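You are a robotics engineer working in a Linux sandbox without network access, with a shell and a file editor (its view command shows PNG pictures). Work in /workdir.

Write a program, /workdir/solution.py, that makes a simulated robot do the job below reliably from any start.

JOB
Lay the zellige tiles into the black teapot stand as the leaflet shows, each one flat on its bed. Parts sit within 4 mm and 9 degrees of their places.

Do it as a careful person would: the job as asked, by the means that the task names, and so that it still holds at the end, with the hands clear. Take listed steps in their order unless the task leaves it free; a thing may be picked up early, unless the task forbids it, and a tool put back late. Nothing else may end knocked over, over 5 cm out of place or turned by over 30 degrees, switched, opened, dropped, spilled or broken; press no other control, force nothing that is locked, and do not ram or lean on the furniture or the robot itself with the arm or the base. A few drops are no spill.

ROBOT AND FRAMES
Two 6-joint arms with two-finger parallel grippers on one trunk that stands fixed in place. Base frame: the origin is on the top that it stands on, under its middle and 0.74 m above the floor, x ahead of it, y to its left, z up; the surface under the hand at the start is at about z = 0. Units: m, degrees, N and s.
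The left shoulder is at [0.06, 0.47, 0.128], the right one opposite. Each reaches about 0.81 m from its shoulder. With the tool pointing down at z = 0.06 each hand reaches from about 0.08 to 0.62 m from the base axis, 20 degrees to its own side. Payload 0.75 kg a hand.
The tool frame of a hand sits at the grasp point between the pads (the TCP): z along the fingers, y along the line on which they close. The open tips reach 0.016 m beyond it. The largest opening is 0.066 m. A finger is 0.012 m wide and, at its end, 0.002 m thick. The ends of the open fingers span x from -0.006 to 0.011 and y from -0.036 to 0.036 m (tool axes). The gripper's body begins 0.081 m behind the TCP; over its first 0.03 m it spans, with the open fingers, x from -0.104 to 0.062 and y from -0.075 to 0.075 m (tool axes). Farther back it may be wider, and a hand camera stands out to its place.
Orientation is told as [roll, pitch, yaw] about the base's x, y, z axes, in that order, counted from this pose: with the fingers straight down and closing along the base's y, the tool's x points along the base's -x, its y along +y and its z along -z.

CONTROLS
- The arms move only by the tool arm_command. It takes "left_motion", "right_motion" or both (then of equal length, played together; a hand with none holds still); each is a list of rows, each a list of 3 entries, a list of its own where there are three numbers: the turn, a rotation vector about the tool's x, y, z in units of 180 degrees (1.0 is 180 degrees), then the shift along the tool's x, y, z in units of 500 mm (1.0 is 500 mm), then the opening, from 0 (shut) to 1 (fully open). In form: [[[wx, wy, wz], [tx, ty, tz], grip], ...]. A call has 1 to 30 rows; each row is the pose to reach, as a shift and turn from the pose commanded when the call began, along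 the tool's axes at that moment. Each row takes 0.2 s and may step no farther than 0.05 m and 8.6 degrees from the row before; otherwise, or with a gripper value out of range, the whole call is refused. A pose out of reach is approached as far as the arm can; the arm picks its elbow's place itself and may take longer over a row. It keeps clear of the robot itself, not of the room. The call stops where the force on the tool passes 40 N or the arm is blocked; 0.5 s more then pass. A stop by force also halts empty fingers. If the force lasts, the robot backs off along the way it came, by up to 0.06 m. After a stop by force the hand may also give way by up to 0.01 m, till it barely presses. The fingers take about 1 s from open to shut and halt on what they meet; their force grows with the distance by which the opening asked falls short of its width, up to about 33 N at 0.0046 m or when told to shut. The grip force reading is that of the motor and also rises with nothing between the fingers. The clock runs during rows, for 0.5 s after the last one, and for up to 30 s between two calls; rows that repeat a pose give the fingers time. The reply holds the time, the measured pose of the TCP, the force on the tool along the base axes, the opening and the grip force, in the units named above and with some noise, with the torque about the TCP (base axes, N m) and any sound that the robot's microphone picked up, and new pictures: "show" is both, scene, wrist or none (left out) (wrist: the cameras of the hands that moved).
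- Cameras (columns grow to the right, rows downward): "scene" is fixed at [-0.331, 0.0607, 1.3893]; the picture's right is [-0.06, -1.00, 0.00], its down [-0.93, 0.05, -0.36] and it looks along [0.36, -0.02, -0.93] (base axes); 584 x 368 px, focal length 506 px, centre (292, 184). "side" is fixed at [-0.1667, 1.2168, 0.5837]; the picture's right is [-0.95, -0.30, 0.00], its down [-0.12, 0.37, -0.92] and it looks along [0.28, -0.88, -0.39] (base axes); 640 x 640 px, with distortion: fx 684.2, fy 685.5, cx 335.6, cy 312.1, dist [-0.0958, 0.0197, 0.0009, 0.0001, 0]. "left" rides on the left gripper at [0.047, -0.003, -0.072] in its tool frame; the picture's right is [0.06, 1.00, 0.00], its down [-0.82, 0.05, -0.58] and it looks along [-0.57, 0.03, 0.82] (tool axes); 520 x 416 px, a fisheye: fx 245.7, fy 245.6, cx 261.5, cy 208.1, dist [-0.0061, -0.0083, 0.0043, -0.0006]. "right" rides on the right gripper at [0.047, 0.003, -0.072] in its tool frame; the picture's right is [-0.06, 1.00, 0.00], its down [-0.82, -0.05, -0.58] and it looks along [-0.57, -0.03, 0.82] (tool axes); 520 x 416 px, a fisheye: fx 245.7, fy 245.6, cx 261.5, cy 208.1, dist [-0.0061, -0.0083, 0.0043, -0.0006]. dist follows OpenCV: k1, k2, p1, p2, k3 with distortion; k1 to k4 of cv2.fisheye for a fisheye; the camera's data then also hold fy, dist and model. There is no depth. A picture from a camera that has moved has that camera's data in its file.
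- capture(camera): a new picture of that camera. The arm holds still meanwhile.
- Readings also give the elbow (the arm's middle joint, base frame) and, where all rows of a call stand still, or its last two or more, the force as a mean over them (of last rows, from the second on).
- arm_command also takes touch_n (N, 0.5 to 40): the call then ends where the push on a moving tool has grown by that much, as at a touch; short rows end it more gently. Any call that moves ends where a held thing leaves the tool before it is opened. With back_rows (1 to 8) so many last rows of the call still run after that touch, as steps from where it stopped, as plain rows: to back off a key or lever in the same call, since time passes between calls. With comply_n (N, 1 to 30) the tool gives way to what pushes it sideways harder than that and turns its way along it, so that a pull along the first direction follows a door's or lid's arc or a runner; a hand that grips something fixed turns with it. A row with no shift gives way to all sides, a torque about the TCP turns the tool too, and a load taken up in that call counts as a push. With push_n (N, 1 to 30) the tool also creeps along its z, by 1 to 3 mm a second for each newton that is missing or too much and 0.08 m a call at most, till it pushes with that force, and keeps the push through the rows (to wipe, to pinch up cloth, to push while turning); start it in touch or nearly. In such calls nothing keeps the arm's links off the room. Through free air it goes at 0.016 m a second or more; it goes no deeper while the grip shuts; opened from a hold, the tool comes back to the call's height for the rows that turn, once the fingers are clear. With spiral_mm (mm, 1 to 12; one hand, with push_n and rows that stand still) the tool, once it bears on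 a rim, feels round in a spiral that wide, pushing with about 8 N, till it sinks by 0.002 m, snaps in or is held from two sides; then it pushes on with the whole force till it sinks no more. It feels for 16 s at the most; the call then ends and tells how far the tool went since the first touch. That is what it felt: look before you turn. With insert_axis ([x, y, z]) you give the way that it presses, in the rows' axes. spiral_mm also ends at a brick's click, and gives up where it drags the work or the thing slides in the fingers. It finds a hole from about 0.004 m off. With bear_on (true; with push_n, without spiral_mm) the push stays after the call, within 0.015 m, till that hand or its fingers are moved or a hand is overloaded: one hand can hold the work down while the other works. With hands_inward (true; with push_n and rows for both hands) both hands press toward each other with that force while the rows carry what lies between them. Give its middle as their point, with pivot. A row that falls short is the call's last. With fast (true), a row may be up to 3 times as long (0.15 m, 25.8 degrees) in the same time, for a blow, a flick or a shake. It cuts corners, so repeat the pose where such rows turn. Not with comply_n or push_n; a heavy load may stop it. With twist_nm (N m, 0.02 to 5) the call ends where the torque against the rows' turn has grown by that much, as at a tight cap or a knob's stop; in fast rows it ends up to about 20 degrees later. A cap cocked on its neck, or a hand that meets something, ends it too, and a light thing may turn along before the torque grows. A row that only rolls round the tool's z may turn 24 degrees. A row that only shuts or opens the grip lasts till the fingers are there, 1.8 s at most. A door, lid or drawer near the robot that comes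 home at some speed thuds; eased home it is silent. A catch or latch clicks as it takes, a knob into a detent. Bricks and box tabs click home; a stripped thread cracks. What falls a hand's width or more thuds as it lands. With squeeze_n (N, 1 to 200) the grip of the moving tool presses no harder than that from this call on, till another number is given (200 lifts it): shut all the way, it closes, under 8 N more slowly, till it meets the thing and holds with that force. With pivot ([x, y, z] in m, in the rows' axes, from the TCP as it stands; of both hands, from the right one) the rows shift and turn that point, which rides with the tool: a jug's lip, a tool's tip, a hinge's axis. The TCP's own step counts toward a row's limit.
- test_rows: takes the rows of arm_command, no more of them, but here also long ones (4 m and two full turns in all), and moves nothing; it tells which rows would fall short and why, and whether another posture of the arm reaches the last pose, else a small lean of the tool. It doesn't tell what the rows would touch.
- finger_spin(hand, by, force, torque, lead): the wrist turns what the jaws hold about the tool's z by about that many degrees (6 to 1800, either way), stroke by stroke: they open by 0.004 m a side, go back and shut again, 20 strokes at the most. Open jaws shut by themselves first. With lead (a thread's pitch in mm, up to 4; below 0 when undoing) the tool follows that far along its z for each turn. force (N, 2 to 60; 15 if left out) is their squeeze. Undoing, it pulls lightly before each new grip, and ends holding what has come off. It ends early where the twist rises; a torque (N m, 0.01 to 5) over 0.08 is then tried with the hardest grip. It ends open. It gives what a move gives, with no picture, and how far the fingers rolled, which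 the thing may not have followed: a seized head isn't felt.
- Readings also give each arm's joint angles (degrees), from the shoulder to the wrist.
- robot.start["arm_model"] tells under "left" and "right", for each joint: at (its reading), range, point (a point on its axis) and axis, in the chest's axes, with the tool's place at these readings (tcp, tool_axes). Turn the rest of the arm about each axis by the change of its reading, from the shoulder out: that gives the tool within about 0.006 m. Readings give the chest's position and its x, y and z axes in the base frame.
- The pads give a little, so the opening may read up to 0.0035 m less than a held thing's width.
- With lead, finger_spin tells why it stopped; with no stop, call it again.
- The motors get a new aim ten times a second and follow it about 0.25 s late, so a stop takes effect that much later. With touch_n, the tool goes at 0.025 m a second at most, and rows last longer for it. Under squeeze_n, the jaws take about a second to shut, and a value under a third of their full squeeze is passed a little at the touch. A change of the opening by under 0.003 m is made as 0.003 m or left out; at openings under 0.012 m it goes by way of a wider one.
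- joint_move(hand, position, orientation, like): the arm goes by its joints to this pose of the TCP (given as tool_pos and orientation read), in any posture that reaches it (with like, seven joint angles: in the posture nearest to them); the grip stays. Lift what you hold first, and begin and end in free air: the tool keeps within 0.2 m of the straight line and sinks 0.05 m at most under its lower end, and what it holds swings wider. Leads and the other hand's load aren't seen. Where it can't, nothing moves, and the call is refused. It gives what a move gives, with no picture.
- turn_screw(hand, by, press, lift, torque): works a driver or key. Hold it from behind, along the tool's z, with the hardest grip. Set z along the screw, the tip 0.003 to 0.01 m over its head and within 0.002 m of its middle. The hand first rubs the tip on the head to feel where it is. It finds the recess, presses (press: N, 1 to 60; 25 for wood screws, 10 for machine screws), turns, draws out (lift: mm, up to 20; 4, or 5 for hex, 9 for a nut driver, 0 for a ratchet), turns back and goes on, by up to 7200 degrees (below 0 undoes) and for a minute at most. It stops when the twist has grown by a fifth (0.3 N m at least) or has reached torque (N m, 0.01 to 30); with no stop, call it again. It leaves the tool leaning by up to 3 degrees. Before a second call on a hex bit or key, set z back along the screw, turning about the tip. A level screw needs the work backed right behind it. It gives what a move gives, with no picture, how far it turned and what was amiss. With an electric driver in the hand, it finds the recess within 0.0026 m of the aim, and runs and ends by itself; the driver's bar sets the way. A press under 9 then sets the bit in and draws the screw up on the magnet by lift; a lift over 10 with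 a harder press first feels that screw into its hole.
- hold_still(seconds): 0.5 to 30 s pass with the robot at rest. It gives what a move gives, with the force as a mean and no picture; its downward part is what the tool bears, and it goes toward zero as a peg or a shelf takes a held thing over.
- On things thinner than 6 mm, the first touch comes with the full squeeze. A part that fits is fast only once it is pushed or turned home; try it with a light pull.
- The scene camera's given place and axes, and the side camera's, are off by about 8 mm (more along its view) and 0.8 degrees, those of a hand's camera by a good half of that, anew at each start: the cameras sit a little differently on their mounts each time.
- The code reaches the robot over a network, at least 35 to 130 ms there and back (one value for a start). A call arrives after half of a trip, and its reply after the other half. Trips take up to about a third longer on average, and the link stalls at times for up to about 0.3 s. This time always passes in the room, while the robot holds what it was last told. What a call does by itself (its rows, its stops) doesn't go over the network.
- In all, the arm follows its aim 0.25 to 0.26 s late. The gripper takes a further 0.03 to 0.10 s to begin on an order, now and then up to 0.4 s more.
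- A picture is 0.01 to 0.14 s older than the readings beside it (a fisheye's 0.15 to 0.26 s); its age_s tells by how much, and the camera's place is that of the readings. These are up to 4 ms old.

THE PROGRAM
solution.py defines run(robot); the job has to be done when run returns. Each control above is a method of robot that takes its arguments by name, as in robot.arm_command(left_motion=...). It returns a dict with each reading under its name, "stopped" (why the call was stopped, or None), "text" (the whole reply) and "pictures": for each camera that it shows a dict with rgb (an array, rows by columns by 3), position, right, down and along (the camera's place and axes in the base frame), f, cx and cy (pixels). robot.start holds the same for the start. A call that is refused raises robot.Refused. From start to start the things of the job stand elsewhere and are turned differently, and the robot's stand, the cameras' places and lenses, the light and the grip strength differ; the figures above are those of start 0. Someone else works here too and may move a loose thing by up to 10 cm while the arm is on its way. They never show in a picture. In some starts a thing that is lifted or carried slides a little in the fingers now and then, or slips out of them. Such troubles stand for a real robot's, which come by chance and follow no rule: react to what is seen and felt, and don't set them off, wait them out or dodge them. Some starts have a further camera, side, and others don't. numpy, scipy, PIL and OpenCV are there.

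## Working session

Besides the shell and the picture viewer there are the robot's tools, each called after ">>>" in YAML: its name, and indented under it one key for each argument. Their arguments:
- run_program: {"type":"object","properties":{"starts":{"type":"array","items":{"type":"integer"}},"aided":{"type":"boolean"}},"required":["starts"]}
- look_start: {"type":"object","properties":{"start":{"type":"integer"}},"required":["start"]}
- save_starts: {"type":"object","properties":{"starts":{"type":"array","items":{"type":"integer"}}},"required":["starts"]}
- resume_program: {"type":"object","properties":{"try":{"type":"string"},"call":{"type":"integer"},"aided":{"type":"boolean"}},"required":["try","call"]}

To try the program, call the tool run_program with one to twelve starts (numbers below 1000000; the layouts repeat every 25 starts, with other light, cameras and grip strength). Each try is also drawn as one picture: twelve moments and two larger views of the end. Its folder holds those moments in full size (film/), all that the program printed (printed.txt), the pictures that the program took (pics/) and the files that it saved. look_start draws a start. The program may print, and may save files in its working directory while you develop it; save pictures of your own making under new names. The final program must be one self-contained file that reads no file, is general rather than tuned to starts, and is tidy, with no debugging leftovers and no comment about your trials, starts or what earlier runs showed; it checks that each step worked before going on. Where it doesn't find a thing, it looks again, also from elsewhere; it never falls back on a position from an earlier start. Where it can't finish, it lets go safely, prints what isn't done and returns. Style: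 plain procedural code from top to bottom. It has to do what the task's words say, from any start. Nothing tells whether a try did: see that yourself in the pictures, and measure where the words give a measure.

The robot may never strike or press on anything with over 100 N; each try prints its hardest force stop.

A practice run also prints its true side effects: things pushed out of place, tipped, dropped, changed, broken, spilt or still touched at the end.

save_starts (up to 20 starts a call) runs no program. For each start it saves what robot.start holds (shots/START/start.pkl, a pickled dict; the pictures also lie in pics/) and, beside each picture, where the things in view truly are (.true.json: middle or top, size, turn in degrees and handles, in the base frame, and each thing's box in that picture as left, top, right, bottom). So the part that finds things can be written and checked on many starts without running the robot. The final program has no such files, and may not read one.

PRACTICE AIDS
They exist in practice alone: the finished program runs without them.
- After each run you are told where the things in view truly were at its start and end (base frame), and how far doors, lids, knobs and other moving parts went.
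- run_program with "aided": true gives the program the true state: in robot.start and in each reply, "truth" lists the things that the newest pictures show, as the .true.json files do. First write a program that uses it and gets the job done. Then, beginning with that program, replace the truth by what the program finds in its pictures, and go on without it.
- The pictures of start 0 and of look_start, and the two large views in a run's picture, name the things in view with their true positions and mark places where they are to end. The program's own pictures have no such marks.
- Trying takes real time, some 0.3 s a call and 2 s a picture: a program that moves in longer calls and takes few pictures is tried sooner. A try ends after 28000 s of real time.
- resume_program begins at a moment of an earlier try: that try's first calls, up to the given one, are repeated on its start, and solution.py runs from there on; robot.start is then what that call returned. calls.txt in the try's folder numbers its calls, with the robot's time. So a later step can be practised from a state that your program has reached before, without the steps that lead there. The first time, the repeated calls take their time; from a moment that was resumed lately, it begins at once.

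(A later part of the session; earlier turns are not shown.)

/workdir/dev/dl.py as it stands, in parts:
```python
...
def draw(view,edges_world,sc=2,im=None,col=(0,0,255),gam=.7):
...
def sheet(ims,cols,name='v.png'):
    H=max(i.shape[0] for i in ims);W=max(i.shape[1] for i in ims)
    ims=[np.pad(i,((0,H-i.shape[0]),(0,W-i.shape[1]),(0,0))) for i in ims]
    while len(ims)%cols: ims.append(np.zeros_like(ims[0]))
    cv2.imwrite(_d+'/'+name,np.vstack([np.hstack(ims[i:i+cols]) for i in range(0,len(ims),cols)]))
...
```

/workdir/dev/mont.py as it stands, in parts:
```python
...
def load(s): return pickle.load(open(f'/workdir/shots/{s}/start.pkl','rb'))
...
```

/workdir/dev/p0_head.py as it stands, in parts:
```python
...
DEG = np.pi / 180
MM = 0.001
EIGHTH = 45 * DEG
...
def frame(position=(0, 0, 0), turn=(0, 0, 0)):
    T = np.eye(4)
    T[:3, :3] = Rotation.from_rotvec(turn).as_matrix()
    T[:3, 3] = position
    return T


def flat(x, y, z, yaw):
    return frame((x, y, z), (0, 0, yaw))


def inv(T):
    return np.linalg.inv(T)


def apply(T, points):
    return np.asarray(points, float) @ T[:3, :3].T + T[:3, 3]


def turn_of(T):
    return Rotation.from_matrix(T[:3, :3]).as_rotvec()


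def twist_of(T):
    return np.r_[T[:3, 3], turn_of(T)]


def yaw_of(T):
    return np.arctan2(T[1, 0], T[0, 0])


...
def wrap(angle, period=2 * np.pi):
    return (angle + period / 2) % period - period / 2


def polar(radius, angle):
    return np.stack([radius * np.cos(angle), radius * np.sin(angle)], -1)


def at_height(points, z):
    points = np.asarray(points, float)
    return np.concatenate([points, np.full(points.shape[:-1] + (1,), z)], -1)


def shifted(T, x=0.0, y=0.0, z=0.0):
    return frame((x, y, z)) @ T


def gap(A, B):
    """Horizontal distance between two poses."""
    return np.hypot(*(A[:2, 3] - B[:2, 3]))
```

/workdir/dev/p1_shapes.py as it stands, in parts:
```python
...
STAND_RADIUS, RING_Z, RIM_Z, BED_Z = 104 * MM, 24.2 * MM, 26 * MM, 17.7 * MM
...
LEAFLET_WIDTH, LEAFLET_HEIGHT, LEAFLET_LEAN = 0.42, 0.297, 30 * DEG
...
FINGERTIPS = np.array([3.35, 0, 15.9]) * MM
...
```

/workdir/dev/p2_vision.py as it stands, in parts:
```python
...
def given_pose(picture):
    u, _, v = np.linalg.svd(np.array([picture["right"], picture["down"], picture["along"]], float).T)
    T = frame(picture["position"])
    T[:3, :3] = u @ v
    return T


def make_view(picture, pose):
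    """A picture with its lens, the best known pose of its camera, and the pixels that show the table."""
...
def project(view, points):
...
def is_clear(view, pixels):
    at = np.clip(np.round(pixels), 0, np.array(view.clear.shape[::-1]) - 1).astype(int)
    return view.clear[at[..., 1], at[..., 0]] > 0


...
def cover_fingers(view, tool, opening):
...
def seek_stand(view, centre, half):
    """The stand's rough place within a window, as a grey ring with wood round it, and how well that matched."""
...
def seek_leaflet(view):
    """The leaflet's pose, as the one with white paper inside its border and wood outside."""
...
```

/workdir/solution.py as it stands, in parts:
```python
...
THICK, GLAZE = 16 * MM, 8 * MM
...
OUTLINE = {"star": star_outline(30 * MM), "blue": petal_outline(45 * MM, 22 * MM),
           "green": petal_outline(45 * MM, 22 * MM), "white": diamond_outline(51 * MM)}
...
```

View /workdir/dev/v.png

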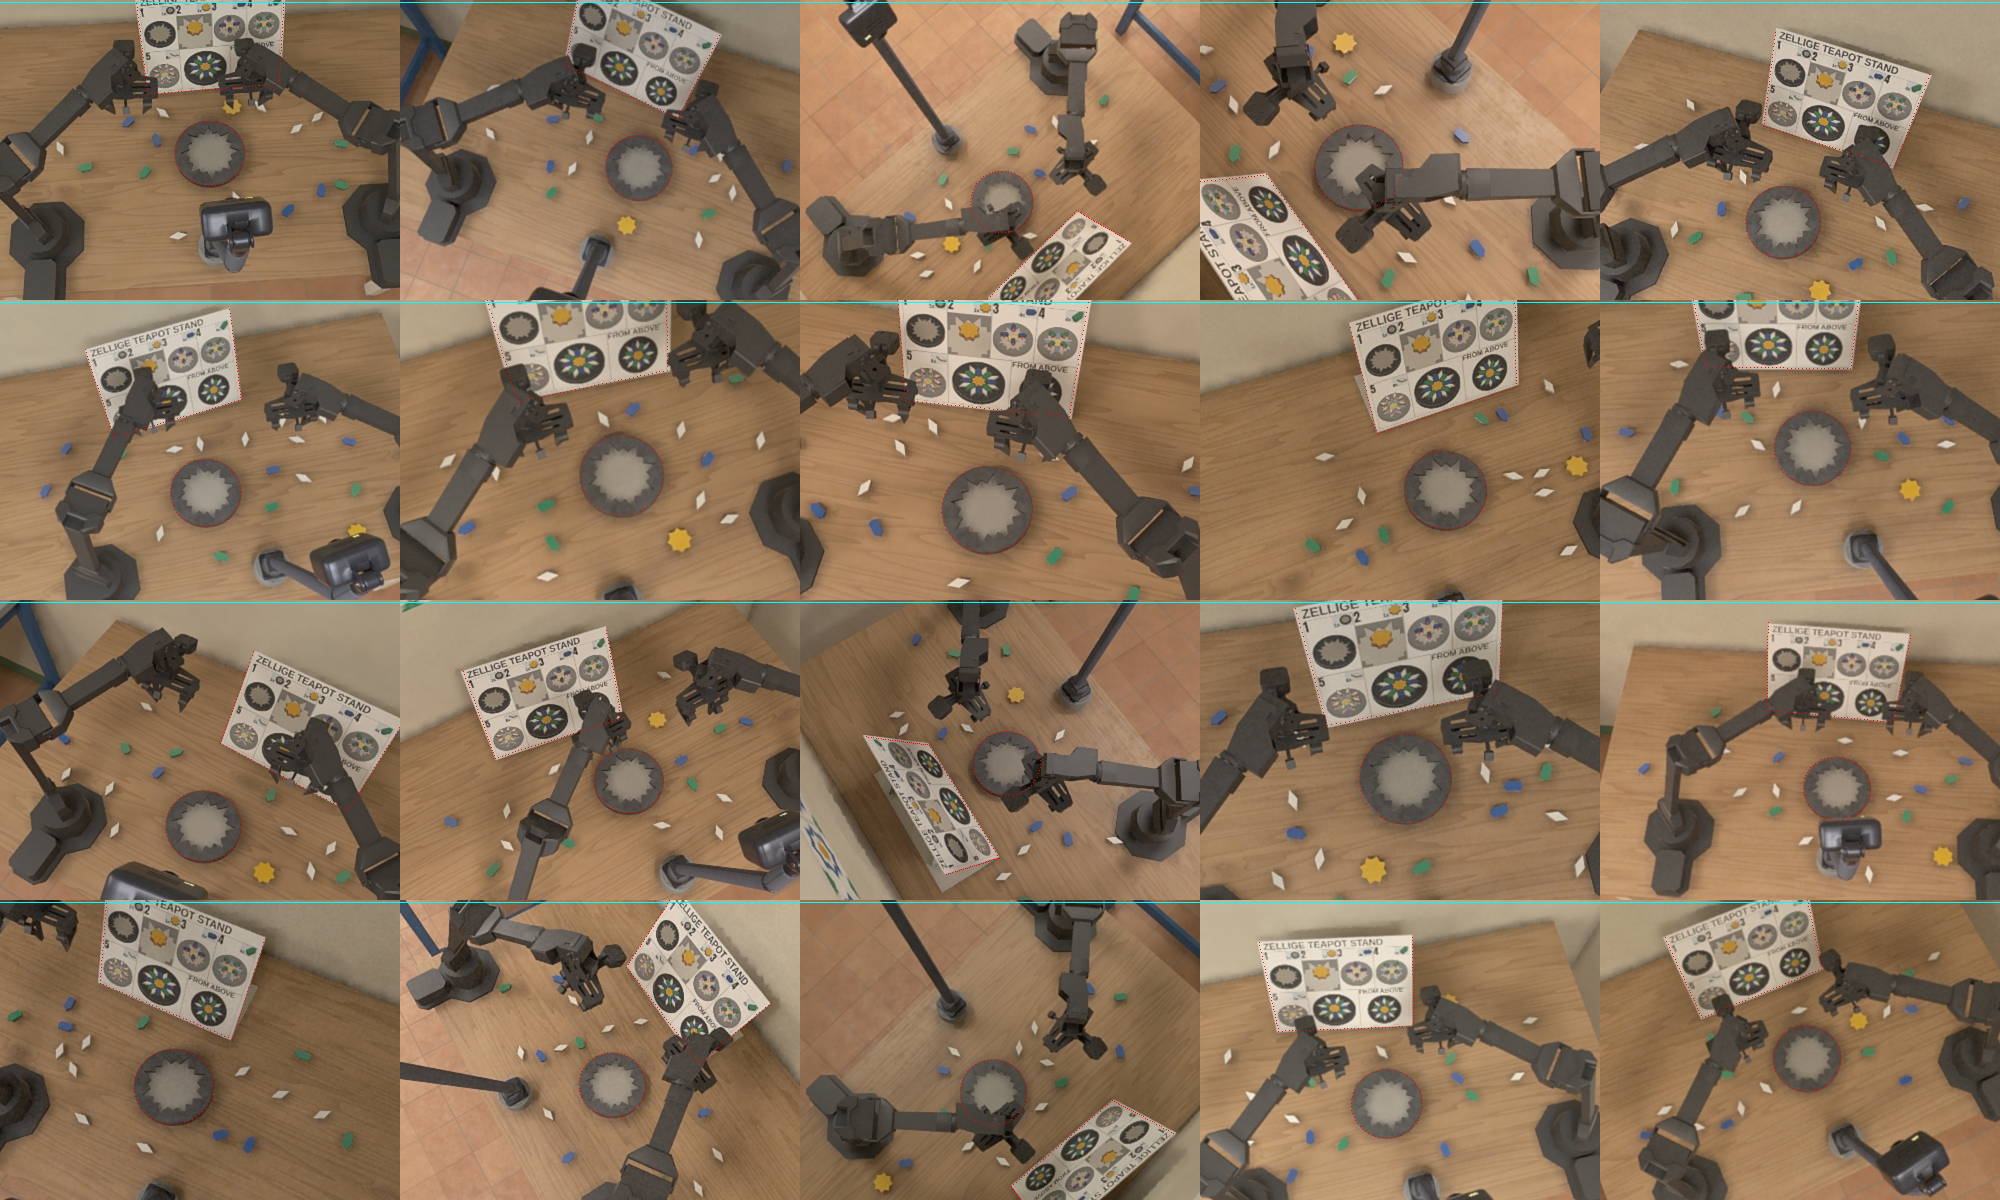

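```bash
cd /workdir/dev; cat > p3_arms.py <<'E'

# ---------------------------------------------------------------- the arms

SHOULDERS = {"left": np.array([0.06, 0.47, 0.128]), "right": np.array([0.06, -0.47, 0.128])}
UPPER_ARM, FOREARM, HAND, ELBOW_SET = 0.306, 0.300, 0.1997, 11.2 * DEG
LOWEST, HIGHEST = np.array([[-165, -60, 23, -60, 10, -168], [165, 77, 160, 60, 121, 168]]) * DEG
FULL_OPENING = 0.066
DOWN = np.diag([-1.0, 1.0, -1.0, 1.0])
FLANGE = np.array([[0.0, 0, 1], [0, 1, 0], [-1, 0, 0]])


class Setback(Exception):
    """A step did not work out as planned."""


def spin(axis, angle):
    R, i, j = np.eye(3), (axis + 1) % 3, (axis + 2) % 3
    R[i, i] = R[j, j] = np.cos(angle)
    R[j, i], R[i, j] = np.sin(angle), -np.sin(angle)
    return R


def forward(arm, q):
    """The tool's pose for the angles of waist, shoulder, elbow, forearm, wrist and tool."""
    upper = spin(2, q[0]) @ spin(1, q[1])
    fore = upper @ spin(1, q[2] - np.pi / 2)
    hand = fore @ spin(0, q[3]) @ spin(1, q[4]) @ spin(0, q[5])
    T = np.eye(4)
    T[:3, :3] = hand @ FLANGE
    T[:3, 3] = arm.shoulder + UPPER_ARM * upper[:, 2] + FOREARM * fore[:, 0] + HAND * hand[:, 0]
    return T


def inverse(arm, T):
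    wrist = T[:3, 3] - HAND * T[:3, 2] - arm.shoulder
    waist = np.arctan2(wrist[1], wrist[0])
    elbow = np.arccos(np.clip((wrist @ wrist - UPPER_ARM ** 2 - FOREARM ** 2) / (2 * UPPER_ARM * FOREARM), -1, 1))
    shoulder = np.arctan2(np.hypot(*wrist[:2]), wrist[2]) - np.arctan2(FOREARM * np.sin(elbow), UPPER_ARM + FOREARM * np.cos(elbow))
    M = (spin(2, waist) @ spin(1, shoulder + elbow - np.pi / 2)).T @ T[:3, :3] @ FLANGE.T
    return np.array([waist, shoulder, elbow, np.arctan2(M[1, 0], -M[2, 0]), np.arccos(np.clip(M[0, 0], -1, 1)),
                     np.arctan2(M[0, 1], M[0, 2])])


def tool_pose(arm):
    """Where the tool truly is: the motors' angles are off by offsets that have to be found."""
    return forward(arm, arm.q + arm.offsets)


def joints_for(arm, T):
    return inverse(arm, T) - arm.offsets


def in_range(arm, T):
    q = joints_for(arm, T)
    return np.all((q > LOWEST) & (q < HIGHEST))


def tips_of(T):
    return apply(T, FINGERTIPS)


def pointing_down(x, y, z, yaw, pitch=0.0, lean=0.0):
    """The tool's pose with the fingertips at a point; a pitch tips the hand about the line on which they close."""
    return flat(x, y, z, yaw) @ frame(turn=(lean, 0, 0)) @ frame(turn=(0, pitch, 0)) @ DOWN @ frame(-FINGERTIPS)


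def take_readings(arm, reply):
    turn = Rotation.from_euler("xyz", reply[arm.name + "_orientation"], degrees=True).as_rotvec()
    arm.q = inverse(arm, frame(reply[arm.name + "_tool_pos"], turn) @ DOWN)
    arm.opening, arm.reply = reply[arm.name + "_grip_width"], reply


def make_arm(robot, name):
    """An arm's state. A joint trails its aim by one lag while it rises and by another while it falls."""
    arm = SimpleNamespace(robot=robot, name=name, shoulder=SHOULDERS[name], side=np.sign(SHOULDERS[name][1]), offsets=np.zeros(6),
                          grip=1.0, lag_rising=np.array([-0.25, 0.5, 0.3, -0.05, -0.15, -0.3]) * DEG,
                          lag_falling=np.array([0.25, 1.5, 0.9, 0.05, 0.15, 0.3]) * DEG)
    take_readings(arm, robot.start)
    arm.mount = inv(tool_pose(arm)) @ given_pose(robot.start["pictures"][name])
    return arm


def jump(arm, q):
    """Goes to these angles by the joints; from then on the commanded pose is known."""
    T = forward(arm, q)
    like = np.insert(q + (0, -ELBOW_SET, ELBOW_SET, 0, 0, 0), 2, 0) * (-arm.side, 1, 1, 1, -arm.side, 1, -arm.side)
    orientation = Rotation.from_matrix((T @ DOWN)[:3, :3]).as_euler("xyz", degrees=True)
    take_readings(arm, arm.robot.joint_move(hand=arm.name, position=T[:3, 3].tolist(), orientation=orientation.tolist(),
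                                            like=(like / DEG).tolist()))
    arm.aim = q


def send(arm, steps, **options):
    rows = [[(turn_of(T) / np.pi).tolist(), (T[:3, 3] / 0.5).tolist(), float(arm.grip)] for T in steps]
    take_readings(arm, arm.robot.arm_command(**{arm.name + "_motion": rows}, **options))


def play(arm, aims, **options):
    """Plays joint aims as rows, and learns the lags from where the joints come to rest."""
    before = arm.q
    for first in range(0, len(aims), 30):
        part = aims[first:first + 30]
        send(arm, [inv(forward(arm, arm.aim)) @ forward(arm, q) for q in part], **options)
        arm.aim = part[-1]
        if arm.reply["stopped"] or np.abs(arm.q - arm.aim).max() > 6 * DEG:
            arm.aim = None
            raise Setback(f"the {arm.name} arm was stopped: {arm.reply['stopped']}")
    lag = np.clip(arm.q - arm.aim, np.array([-0.4, -0.1, -0.1, -0.1, -0.25, -0.5]) * DEG, np.array([0.4, 2.4, 1.5, 0.1, 0.25, 0.5]) * DEG)
    arm.lag_rising += 0.25 * (arm.q - before > 0.15 * DEG) * (lag - arm.lag_rising)
    arm.lag_falling += 0.25 * (before - arm.q > 0.15 * DEG) * (lag - arm.lag_falling)


def set_opening(arm, width):
    arm.grip = np.clip(width / FULL_OPENING, 0, 1)
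    play(arm, [arm.aim] * 3)


def look(arm):
    play(arm, [arm.aim], show="wrist")
    view = make_view(arm.reply["pictures"][arm.name], tool_pose(arm) @ arm.mount)
    cover_fingers(view, tool_pose(arm), arm.opening)
    return view


def aim_for(arm, q):
    """The aim that brings the joints to these angles in spite of their friction."""
    way, lag = q - arm.q, arm.q - arm.aim
    return q - np.select([way > 1e-4, way < -1e-4], [np.minimum(lag, arm.lag_rising), np.maximum(lag, arm.lag_falling)], lag)


def rows_between(arm, a, b, step):
    A, B = forward(arm, a), forward(arm, b)
    swing = max(np.linalg.norm(B[:3, 3] - A[:3, 3]), 0.55 * np.abs(b - a)[:3].max()) / step
    turn = np.linalg.norm([abs(b - a)[[0, 3, 5]].sum(), (b - a)[[1, 2, 4]].sum()]) / (8 * DEG)
    return list(np.linspace(a, b, 1 + max(1, int(np.ceil(max(swing, turn)))))[1:])


def pose_error(T, goal):
    """How far the fingertips have to shift and the tool has to turn, in the base's axes."""
    return np.r_[tips_of(goal) - tips_of(T), turn_of(goal @ inv(T))]


def fine_joints(arm, goal):
    """Angles for a short way. Joints stick and then jump, so each stays put unless moving it pays."""
    here = tool_pose(arm)
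    scale = np.array([0.3 * MM, 0.3 * MM, 0.8 * MM, 0.7 * DEG, 0.7 * DEG, 0.4 * DEG])
    J = np.stack([pose_error(here, forward(arm, arm.q + arm.offsets + 1e-5 * e)) / 1e-5 / scale for e in np.eye(6)], 1)
    error = pose_error(here, goal) / scale
    options = []
    for used in itertools.product((0, 1), repeat=6):
        step = np.linalg.lstsq(J * used, error, rcond=None)[0] * used
        options.append((np.sum((error - J @ step) ** 2) + np.dot(used, (2.2, 1.5, 1.5, 2.0, 1.0, 1.2)), step))
    return arm.q + min(options, key=lambda option: option[0])[1]


def nudge(arm, goal):
    far = np.linalg.norm(pose_error(tool_pose(arm), goal)[:3]) > 15 * MM
    aims = rows_between(arm, arm.aim, aim_for(arm, joints_for(arm, goal) if far else fine_joints(arm, goal)), 10 * MM if far else 5 * MM)
    play(arm, aims + aims[-1:])


def is_near(T, goal, across, up):
    error = pose_error(T, goal)
    return np.hypot(*error[:2]) < across and abs(error[2]) < up and np.hypot(*error[3:5]) < 1.6 * DEG and abs(error[5]) < across / 0.04


def settle(arm, goal, across, up):
    """Nudges the tool until it is that near to the goal; the limits widen a little with each nudge."""
    for slack in np.linspace(1, 1.6, 12):
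        if is_near(tool_pose(arm), goal, slack * across, slack * up):
            return True
        nudge(arm, goal)
    return False
E
cat > p4_moves.py <<'E'

# ---------------------------------------------------------------- keeping clear of the room

# Balls (x, y, z, radius) that stand for the gripper in the tool's frame, for the mast, and for an arm's foot.
GRIPPER = np.array([(-95, 0, -115, 40), (0, 55, -95, 35), (0, -55, -95, 35), (47, 0, -85, 27), (0, 0, -150, 45), (0, 0, -200, 45),
                    (0, 30, -50, 28), (0, -30, -50, 28), (0, 0, -10, 28)]) * MM
MAST = np.array([(0, 0, 15, 55), (-5, 0, 80, 42)] + [(-0.33 * (z - 50), 0, z, 28) for z in range(120, 500, 40)]) * MM
FOOT = np.array([(0, 0, -90, 72), (0, 0, -40, 66), (0, 0, 0, 62), (0, 0, 50, 50), (-110, 0, -110, 60), (-170, 0, -110, 60)]) * MM
FIXTURES = np.concatenate([MAST] + [FOOT + (*shoulder, 0) for shoulder in SHOULDERS.values()])
CRUISE_Z = 58 * MM


def clearance(world, T):
    """The room that the gripper has from the leaflet, the mast and the arms' feet."""
    centres, radii = apply(T, GRIPPER[:, :3]), GRIPPER[:, 3]
    x, y, z = apply(inv(world.leaflet), centres).T
    beyond = np.c_[z * np.sin(LEAFLET_LEAN) - x * np.cos(LEAFLET_LEAN), np.abs(y) - LEAFLET_WIDTH / 2, z - LEAFLET_HEIGHT * np.cos(LEAFLET_LEAN)]
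    fixed = np.linalg.norm(centres[:, None] - FIXTURES[:, :3], axis=-1) - FIXTURES[:, 3]
    return np.min(np.minimum(np.linalg.norm(np.maximum(beyond, 0), axis=1), fixed.min(1)) - radii)


def travel(world, arm, goal):
    """Swings the hand to a pose above the things on the table, drawn in on the way where it would come close to something."""
    def drawn_in(q):
        T = forward(arm, q + arm.offsets)
        middle = joints_for(arm, pointing_down(*(arm.shoulder[:2] + (0.3, 0)), max(tips_of(T)[2], CRUISE_Z), 0))
        return np.r_[q[0], middle[1:5], q[5]]

    def merit(stops):
        poses = [forward(arm, q + arm.offsets) for a, b in zip(stops, stops[1:]) for q in np.linspace(a, b, 16)]
        room = min(min(clearance(world, T), tips_of(T)[2] - floor + 30 * MM) for T in poses)
        return min(room, 25 * MM) - 2 * MM * len(stops)

    first, last = arm.aim, aim_for(arm, joints_for(arm, goal))
    floor = min(tips_of(goal)[2], tips_of(tool_pose(arm))[2], CRUISE_Z) - 8 * MM
    vias = ([], [drawn_in(first)], [drawn_in(last)], [drawn_in((first + last) / 2)], [drawn_in(first), drawn_in(last)])
    stops = max(([first, *via, last] for via in vias), key=merit)
    play(arm, [q for a, b in zip(stops, stops[1:]) for q in rows_between(arm, a, b, 36 * MM)])


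def rise(arm, height=CRUISE_Z):
    """Lifts the hand straight up until the fingertips are at least that high."""
    here = tool_pose(arm)
    if tips_of(here)[2] < height - 4 * MM:
        nudge(arm, shifted(here, z=height - tips_of(here)[2]))


def resting_pose(arm):
    return pointing_down(0.3, 0.46 * arm.side, 0.24, 0)


def call_up(world, arm):
    """Sends the other arm to rest, so that this one has the table to itself."""
    for other in world.arms:
        if other is not arm and gap(tool_pose(other), resting_pose(other)) > 30 * MM:
            rise(other)
            travel(world, other, resting_pose(other))


def facing(world, arm, target, height, turn, pitch=0.0):
    """A pose from which the hand's camera faces a point on the table, as near to it as the arm can safely get."""
    bearing = np.arctan2(*(target - arm.shoulder[:2])[::-1])
    place = target - polar((height + 0.06) * np.tan(40 * DEG - pitch) - 0.044, bearing + turn)
    for pull in np.arange(0, 0.4, 0.02):
        T = pointing_down(*(place - polar(pull, bearing)), height, bearing + turn, pitch)
        if in_range(arm, shifted(T, z=10 * MM)) and clearance(world, T) > 35 * MM:
            return T
    return resting_pose(arm)
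E
cat > p5_setup.py <<'E'

# ---------------------------------------------------------------- finding the stand, and the arms' errors from it

RIM_MARKS = np.concatenate([at_height(polar(r, np.arange(8) * EIGHTH), RIM_Z) for r in (0.06, 0.1)])
# Height of the fingertips, turn and pitch of the hand for the looks at the stand.
STAND_LOOKS = [(0.2, 0, 0), (0.1, 60, 0), (0.16, -60, 10), (0.24, 0, -15), (0.08, -10, 0), (0.12, -100, -10)]


def find_mounts(world):
    for arm in world.arms:
        fits = []
        for shift in ((0, 0, 0), (0.03, -0.05 * arm.side, -0.05), (0.04, 0.05 * arm.side, -0.1)):
            jump(arm, joints_for(arm, shifted(resting_pose(arm), *shift)))
            set_opening(arm, FULL_OPENING)
            look(arm)
            fits.append(find_mount(arm.reply["pictures"][arm.name], arm.mount, arm.opening))
            if fits[-1][1] > 0.85:
                break
        arm.mount = max(fits, key=lambda fit: fit[1])[0]


def fit_offsets(world, sightings):
    """The joints' offsets and the stand's place that explain all sightings; gives the worst miss in pixels."""
    def misses(x):
        stand = start @ flat(x[12], x[13], 0, x[14])
        result = []
        for arm, q, view, seen_at in sightings:
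            camera = forward(arm, q + (x[:6] if arm is world.arms[0] else x[6:12])) @ arm.mount
            pixels = project(view, apply(seen_at, RIM_MARKS))
            result.append((project(view, apply(view.pose @ inv(camera) @ stand, RIM_MARKS)) - pixels)[is_clear(view, pixels)].ravel())
        return result

    start, spread = world.stand, np.r_[[3 * DEG] * 12, 0.05, 0.05, 1]
    x = least_squares(lambda x: np.concatenate(misses(x) + [x / spread]), np.r_[world.arms[0].offsets, world.arms[1].offsets, 0, 0, 0],
                      loss="soft_l1", x_scale=0.01).x
    world.arms[0].offsets, world.arms[1].offsets, world.stand = x[:6], x[6:12], start @ flat(x[12], x[13], 0, x[14])
    return max(np.sqrt(np.mean(miss ** 2)) for miss in misses(x))


def calibrate(world):
    """Looks at the empty stand from several sides with each hand; tells whether all looks agree."""
    sightings, worst = [], np.inf
    for arm in world.arms:
        call_up(world, arm)
        for height, turn, pitch in STAND_LOOKS:
            travel(world, arm, facing(world, arm, world.stand[:2, 3], height, turn * DEG * arm.side, pitch * DEG))
            view = look(arm)
            rough, _ = seek_stand(view, world.stand[:2, 3], (0.12, 0.12))
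            seen_at, share, count = lock_on_stand(view, rough, [])
            if share < 0.6 or count < 150:
                continue
            if not sightings:
                world.stand = flat(*seen_at[:2, 3], 0, yaw_of(seen_at))
            eighths = round((yaw_of(world.stand) - yaw_of(seen_at)) / EIGHTH)
            sightings.append((arm, arm.q, view, seen_at @ flat(0, 0, 0, eighths * EIGHTH)))
            worst = fit_offsets(world, sightings)
    return worst < 2 and all(sum(sighting[0] is arm for sighting in sightings) >= 3 for arm in world.arms)


def set_up(robot):
    """Finds the cameras' mounts, the leaflet, the stand and the joints' offsets."""
    world = SimpleNamespace(robot=robot, arms=[make_arm(robot, name) for name in SHOULDERS], laid={}, loose=[])
    find_mounts(world)
    for _ in range(4):
        for arm in world.arms:
            jump(arm, joints_for(arm, resting_pose(arm)))
        picture = robot.capture(camera="scene")["pictures"]["scene"]
        view = make_view(picture, given_pose(picture))
        world.stand, _ = seek_stand(view, (0.3, 0), (0.18, 0.28))
        world.leaflet, seen_from_above = seek_leaflet(view), world.stand
        if calibrate(world):
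            error = world.stand[:2, 3] - seen_from_above[:2, 3]
            world.leaflet = shifted(world.leaflet, *error * (np.linalg.norm(error) < 45 * MM))
            world.stand = flat(*world.stand[:2, 3], 0, wrap(yaw_of(world.stand), EIGHTH))
            return world
    raise Setback("the teapot stand could not be located")
E
cat > e9.py <<'E'
import pickle,time
_lock=lock_on_stand; _fo=fit_offsets; _fm=find_mount
def lock_on_stand(v,r,l):
    t=time.process_time(); o=_lock(v,r,l); print(' lock',np.round(o[0][:3,3]*1000,1),round(o[1],2),o[2],round(time.process_time()-t,2)); return o
def fit_offsets(w,s):
    o=_fo(w,s); print('   worst',round(o,2),np.round(w.arms[0].offsets/DEG,2),np.round(w.arms[1].offsets/DEG,2),np.round(w.stand[:2,3]*1000,1),round(yaw_of(w.stand)/DEG,2)); return o
def find_mount(*a):
    o=_fm(*a); print('mount',round(o[1],2),np.round(twist_of(o[0]@inv(a[1]))*[1000,1000,1000,1/DEG,1/DEG,1/DEG],2)); return o
SURVEY=[(0.28,0.28,-20),(0.15,0.25,-95),(0.30,0.42,70),(0.33,0.36,-165),(0.17,0.70,-170)]
def run(robot):
    np.set_printoptions(suppress=True,linewidth=200)
    world=set_up(robot); R=[]
    tr=robot.start.get('truth')
    for arm in world.arms[::-1]:
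        call_up(world,arm)
        for x,y,yaw in SURVEY:
            G=pointing_down(x,y*arm.side,0.24,yaw*DEG*arm.side)
            print(in_range(arm,G),clearance(world,G),np.round(joints_for(arm,G)/DEG))
            if not in_range(arm,G): continue
            travel(world,arm,G); v=look(arm)
            R.append(dict(arm=arm.name,pic=arm.reply['pictures'][arm.name],tool=tool_pose(arm),mount=arm.mount,opening=arm.opening,truth=arm.reply.get('truth'),q=[a.q+a.offsets for a in world.arms]))
    pickle.dump(dict(R=R,stand=world.stand,leaflet=world.leaflet,truth=tr),open('survey.pkl','wb'))
E
cat p0_head.py p1_shapes.py p2_vision.py p3_arms.py p4_moves.py p5_setup.py e9.py > ../solution.py
```

```text
(no output)
```

>>> run_program:
  starts: [5,12]
  aided: true

```text
start 5: the program ran to its end; ended at 151 s after 57 calls; force stops 0; side effects: none; picture: runs/013_start5/film.png
truly, at the start (base frame, m): teapot stand middle [0.257, 0.133, 0.013], turned -86.0 degrees; star tile middle [0.047, -0.268, 0.008], turned 65.0 degrees; petal tile middle [0.358, 0.598, 0.008], turned 150.0 degrees; diamond tile middle [0.403, -0.022, 0.008], turned 164.0 degrees; diamond tile middle [0.414, 0.196, 0.008], turned 89.0 degrees; petal tile middle [0.061, 0.132, 0.008], turned 64.0 degrees; diamond tile middle [0.369, -0.178, 0.008], turned 62.0 degrees; diamond tile middle [0.432, -0.279, 0.008], turned -172.0 degrees; diamond tile middle [0.162, 0.287, 0.008], turned -23.0 degrees; petal tile middle [0.176, -0.304, 0.008], turned 150.0 degrees; diamond tile middle [0.416, 0.117, 0.008], turned 2.0 degrees; petal tile middle [0.486, 0.519, 0.008], turned -44.0 degrees; diamond tile middle [0.445, -0.152, 0.008], turned -16.0 degrees; diamond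 tile middle [0.243, -0.163, 0.008], turned -130.0 degrees; petal tile middle [0.175, -0.048, 0.008], turned -87.0 degrees; petal tile middle [0.287, -0.082, 0.008], turned -85.0 degrees
truly, at the end (base frame, m): teapot stand middle [0.257, 0.133, 0.013], turned -86.0 degrees; star tile middle [0.047, -0.268, 0.008], turned 65.0 degrees; petal tile middle [0.358, 0.598, 0.008], turned 150.0 degrees; diamond tile middle [0.403, -0.022, 0.008], turned 164.0 degrees; diamond tile middle [0.414, 0.196, 0.008], turned 89.0 degrees; petal tile middle [0.061, 0.132, 0.008], turned 64.0 degrees; diamond tile middle [0.369, -0.178, 0.008], turned 62.0 degrees; diamond tile middle [0.432, -0.279, 0.008], turned -172.0 degrees; diamond tile middle [0.162, 0.287, 0.008], turned -23.0 degrees; petal tile middle [0.176, -0.304, 0.008], turned 150.0 degrees; diamond tile middle [0.416, 0.117, 0.008], turned 2.0 degrees; petal tile middle [0.486, 0.519, 0.008], turned -44.0 degrees; diamond tile middle [0.445, -0.152, 0.008], turned -16.0 degrees; diamond tile middle [0.243, -0.163, 0.008], turned -130.0 degrees; petal tile middle [0.175, -0.048, 0.008], turned -87.0 degrees; petal tile middle [0.287, -0.082, 0.008], turned -85.0 degrees
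mount 1.0 [-4.32 -1.87  4.46 -0.08 -0.07 -0.2 ]
mount 1.0 [ 0.4  -1.94 -2.23 -0.16  0.03  0.41]
 lock [265.5 134.7   2.9] 0.93 621 0.48
   worst 0.01 [ 0.13  0.15  0.27 -0.9  -0.21 -0.06] [-0.  0.  0.  0. -0. -0.] [260.3 132.7] 5.04
 lock [255.1 131.1  -0. ] 0.9 580 0.53
   worst 0.16 [ 0.19 -0.03  0.42 -1.15 -0.28  1.95] [-0.  0.  0.  0.  0. -0.] [254.2 128.7] 3.16
 lock [254.4 129.4  -0. ] 0.84 588 0.47
   worst 0.2 [ 0.02 -0.13  0.48 -1.22 -0.18  1.76] [ 0. -0.  0.  0.  0. -0.] [252.8 129.1] 3.16
 lock [252.9 130.7  -3.9] 0.89 286 0.47
   worst 0.3 [ 0.03  0.38 -0.27 -1.47  0.5   1.71] [ 0. -0. -0.  0. -0. -0.] [251.9 128. ] 3.32
 lock [252.3 127.3   0.6] 0.87 561 0.5
   worst 0.55 [ 0.   -0.03  0.39 -1.46  0.01  1.76] [-0. -0.  0.  0. -0. -0.] [251.2 129. ] 3.24
 lock [251.6 129.    0.3] 0.89 557 0.42
   worst 0.61 [-0.   -0.03  0.38 -1.43  0.03  1.72] [-0. -0.  0. -0. -0.  0.] [251.3 129.1] 3.23
 lock [246.2 126.2  -4.7] 0.88 583 0.42
   worst 0.61 [ 1.17 -0.03  0.37 -1.43  0.03  1.72] [ 0.45  0.2  -0.49 -1.62 -0.98  0.72] [258.3 133.1] 4.4
 lock [260.6 132.8  -0.9] 0.91 498 0.46
   worst 0.61 [ 0.74 -0.02  0.37 -1.43  0.04  1.72] [ 1.14 -0.31  0.42 -1.92 -1.4   1.91] [255.7 131.6] 3.97
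 lock [256.  132.8   1.3] 0.83 396 0.48
   worst 0.61 [ 1.08 -0.02  0.36 -1.43  0.04  1.72] [ 0.97  0.1  -0.21 -2.08 -1.18  1.42] [257.7 132.7] 4.31
 lock [257.8 134.2  -0.5] 0.95 504 0.42
   worst 0.61 [ 1.04 -0.02  0.36 -1.43  0.04  1.72] [ 1.02  0.1  -0.24 -2.12 -1.11  1.5 ] [257.5 132.6] 4.28
 lock [258.2 132.5  -0.3] 0.84 500 0.5
   worst 0.61 [ 1.02 -0.02  0.36 -1.43  0.04  1.72] [ 1.1   0.13 -0.34 -2.18 -1.    1.58] [257.4 132.5] 4.26
 lock [257.4 132.8   1.5] 0.87 166 0.46
   worst 0.61 [ 1.05 -0.02  0.37 -1.43  0.04  1.72] [ 1.11  0.07 -0.19 -2.24 -1.16  1.56] [257.6 132.7] 4.29
True 0.22169869083717622 [39. -1. 87.  2. 95. 19.]
True 0.17822932808738032 [ 67. -11.  96.   2.  96. -28.]
True 0.17302482028957064 [ 10. -10.  95.   2.  96.  79.]
True 0.20357085255606885 [  21.   -2.   88.    2.   95. -144.]
True 0.18435847294356358 [-66.  -9.  94.   2.  96. 123.]
True 0.22169869083717622 [-42.  -1.  87.   1.  94. -22.]
True 0.17822932808738032 [-69. -11.  95.   1.  95.  25.]
True 0.17302482028957064 [-12. -10.  95.   1.  95. -83.]
True 0.20357085255606885 [-24.  -2.  87.   1.  94. 141.]
True 0.18435847294356358 [  64.   -9.   93.    1.   95. -127.]

start 12: the program ran to its end; ended at 150 s after 57 calls; force stops 0; side effects: none; picture: runs/013_start12/film.png
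truly, at the start (base frame, m): teapot stand middle [0.312, 0.075, 0.013], turned -86.0 degrees; star tile middle [0.156, -0.103, 0.008], turned 27.0 degrees; petal tile middle [0.346, 0.284, 0.008], turned 179.0 degrees; diamond tile middle [0.181, 0.446, 0.008], turned -49.0 degrees; diamond tile middle [0.509, 0.353, 0.008], turned 170.0 degrees; petal tile middle [0.443, 0.564, 0.008], turned 88.0 degrees; diamond tile middle [0.349, -0.093, 0.008], turned -68.0 degrees; diamond tile middle [0.517, -0.2, 0.008], turned -155.0 degrees; diamond tile middle [0.417, 0.322, 0.008], turned 6.0 degrees; petal tile middle [0.09, -0.258, 0.008], turned -113.0 degrees; diamond tile middle [0.308, 0.603, 0.008], turned 75.0 degrees; petal tile middle [0.291, 0.366, 0.008], turned -116.0 degrees; diamond tile middle [0.509, -0.256, 0.008], turned 165.0 degrees; diamond tile middle [0.12, 0.088, 0.008], turned -164.0 degrees; petal tile middle [0.239, -0.339, 0.008], turned 130.0 degrees; petal tile middle [0.318, -0.456, 0.008], turned 36.0 degrees
truly, at the end (base frame, m): teapot stand middle [0.312, 0.075, 0.013], turned -86.0 degrees; star tile middle [0.156, -0.103, 0.008], turned 27.0 degrees; petal tile middle [0.346, 0.284, 0.008], turned 179.0 degrees; diamond tile middle [0.181, 0.446, 0.008], turned -49.0 degrees; diamond tile middle [0.509, 0.353, 0.008], turned 170.0 degrees; petal tile middle [0.443, 0.564, 0.008], turned 88.0 degrees; diamond tile middle [0.349, -0.093, 0.008], turned -68.0 degrees; diamond tile middle [0.517, -0.2, 0.008], turned -155.0 degrees; diamond tile middle [0.417, 0.322, 0.008], turned 6.0 degrees; petal tile middle [0.09, -0.258, 0.008], turned -113.0 degrees; diamond tile middle [0.308, 0.603, 0.008], turned 75.0 degrees;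 petal tile middle [0.291, 0.366, 0.008], turned -116.0 degrees; diamond tile middle [0.509, -0.256, 0.008], turned 165.0 degrees; diamond tile middle [0.12, 0.088, 0.008], turned -164.0 degrees; petal tile middle [0.239, -0.339, 0.008], turned 130.0 degrees; petal tile middle [0.318, -0.456, 0.008], turned 36.0 degrees
mount 1.0 [ 0.17 -4.01  6.48 -0.15 -0.07 -0.05]
mount 1.0 [-1.07  1.26  1.2   0.06 -0.11 -0.21]
 lock [319.4  69.5   3.8] 0.93 623 0.45
   worst 0.04 [ 0.18  0.08 -0.1  -1.14  1.35 -0.07] [ 0.  0. -0.  0.  0. -0.] [309.   74.1] 4.91
 lock [305.9  74.1  -0.6] 0.91 571 0.51
   worst 0.04 [ 0.1  -0.03 -0.06 -1.05  1.54  0.98] [-0. -0.  0.  0. -0.  0.] [305.5  73.4] 3.75
 lock [305.7  73.    0.1] 0.83 571 0.53
   worst 0.08 [ 0.02  0.18 -0.39 -1.03  1.76  1.05] [ 0. -0.  0. -0.  0. -0.] [305.3  72.4] 3.57
 lock [306.7  76.4  -2.5] 0.95 495 0.39
   worst 0.57 [ 0.04 -0.18  0.24 -1.17  0.93  1.42] [-0. -0. -0.  0.  0.  0.] [304.9  70.8] 3.24
 lock [305.   71.6   0.4] 0.9 512 0.46
   worst 0.58 [-0.    0.1  -0.21 -1.17  1.33  1.33] [0. 0. 0. 0. 0. 0.] [305.   70.6] 3.32
 lock [305.9  71.   -0.6] 0.9 547 0.43
   worst 0.73 [ 0.    0.07 -0.22 -1.2   1.43  1.27] [ 0.  0. -0.  0.  0.  0.] [304.8  71. ] 3.39
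 lock [304.2  73.4  -1.5] 0.89 590 0.45
   worst 0.73 [ 0.15  0.07 -0.22 -1.2   1.43  1.27] [ 2.04 -0.31  0.28 -3.75  0.03 -1.29] [305.8  71.6] 3.54
 lock [303.1  71.5   1.9] 0.89 595 0.51
   worst 0.71 [ 0.6   0.1  -0.26 -1.21  1.45  1.25] [ 1.53 -0.24  0.55 -3.76 -0.78 -2.25] [309.   73.4] 4.03
 lock [309.5  74.5   1.3] 0.85 444 0.46
   worst 0.68 [ 0.85  0.16 -0.36 -1.23  1.49  1.21] [ 1.48  0.03  0.16 -4.03 -0.68 -2.63] [310.8  74.2] 4.36
 lock [311.8  76.5  -1.5] 0.94 483 0.4
   worst 0.68 [ 0.84  0.16 -0.36 -1.23  1.49  1.2 ] [ 1.49  0.06  0.11 -4.04 -0.63 -2.62] [310.8  74.2] 4.36
 lock [311.   73.7   0.5] 0.87 545 0.53
   worst 0.67 [ 0.81  0.2  -0.42 -1.25  1.51  1.18] [ 1.54  0.23 -0.22 -4.09 -0.33 -2.6 ] [310.6  73.8] 4.37
 lock [310.5  73.9   1. ] 0.93 292 0.46
   worst 0.67 [ 0.82  0.21 -0.43 -1.25  1.52  1.17] [ 1.54  0.22 -0.17 -4.12 -0.39 -2.59] [310.7  73.9] 4.39
True 0.22169869083717622 [39. -1. 87.  4. 95. 23.]
True 0.17822932808738032 [ 67. -11.  96.   4.  96. -24.]
True 0.17302482028957064 [  9. -10.  95.   4.  95.  84.]
True 0.20357085255606885 [  21.   -2.   88.    4.   95. -140.]
True 0.18435847294356358 [-67.  -9.  94.   4.  95. 128.]
True 0.22169869083717622 [-41.  -1.  87.   1.  93. -22.]
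True 0.17822932808738032 [-69. -11.  96.   1.  94.  26.]
True 0.17302482028957064 [-12. -10.  95.   1.  94. -82.]
True 0.20357085255606885 [-23.  -2.  88.   1.  93. 141.]
True 0.18435847294356358 [  64.   -9.   94.    1.   93. -126.]
```

```bash
cd /workdir/dev; cat > t4.py <<'E'
from dl import *
D=pickle.load(open('../runs/013_start12/survey.pkl','rb'))
print(D['truth'][:2]); print(len(D['R'][0]['truth']), D['leaflet'][:2,3])
ims=[]
for r in D['R']:
    v=make_view(r['pic'],r['tool']@r['mount']); cover_fingers(v,r['tool'],r['opening'])
    P=np.concatenate([apply(flat(*t['centre'][:2],THICK,t['yaw']*DEG),at_height(OUTLINE[{'star':'star','peta':'blue','diam':'white'}[t['name'][:4]]],0)) for t in D['truth'] if 'tile' in t['name']])
    ims.append(draw(v,P,sc=1,gam=1))
sheet(ims,4)
E
python3 t4.py
```

```text
[{'name': 'teapot stand', 'centre': [0.312, 0.075, 0.013], 'size': [0.208, 0.208, 0.026], 'yaw': -86.0, 'tilt': 0, 'foot_top_z': [0.0, 0.026]}, {'name': 'star tile', 'centre': [0.156, -0.103, 0.008], 'size': [0.06, 0.06, 0.016], 'yaw': 27.0, 'tilt': 0, 'foot_top_z': [0.0, 0.016]}]
16 [0.48 0.09]
```

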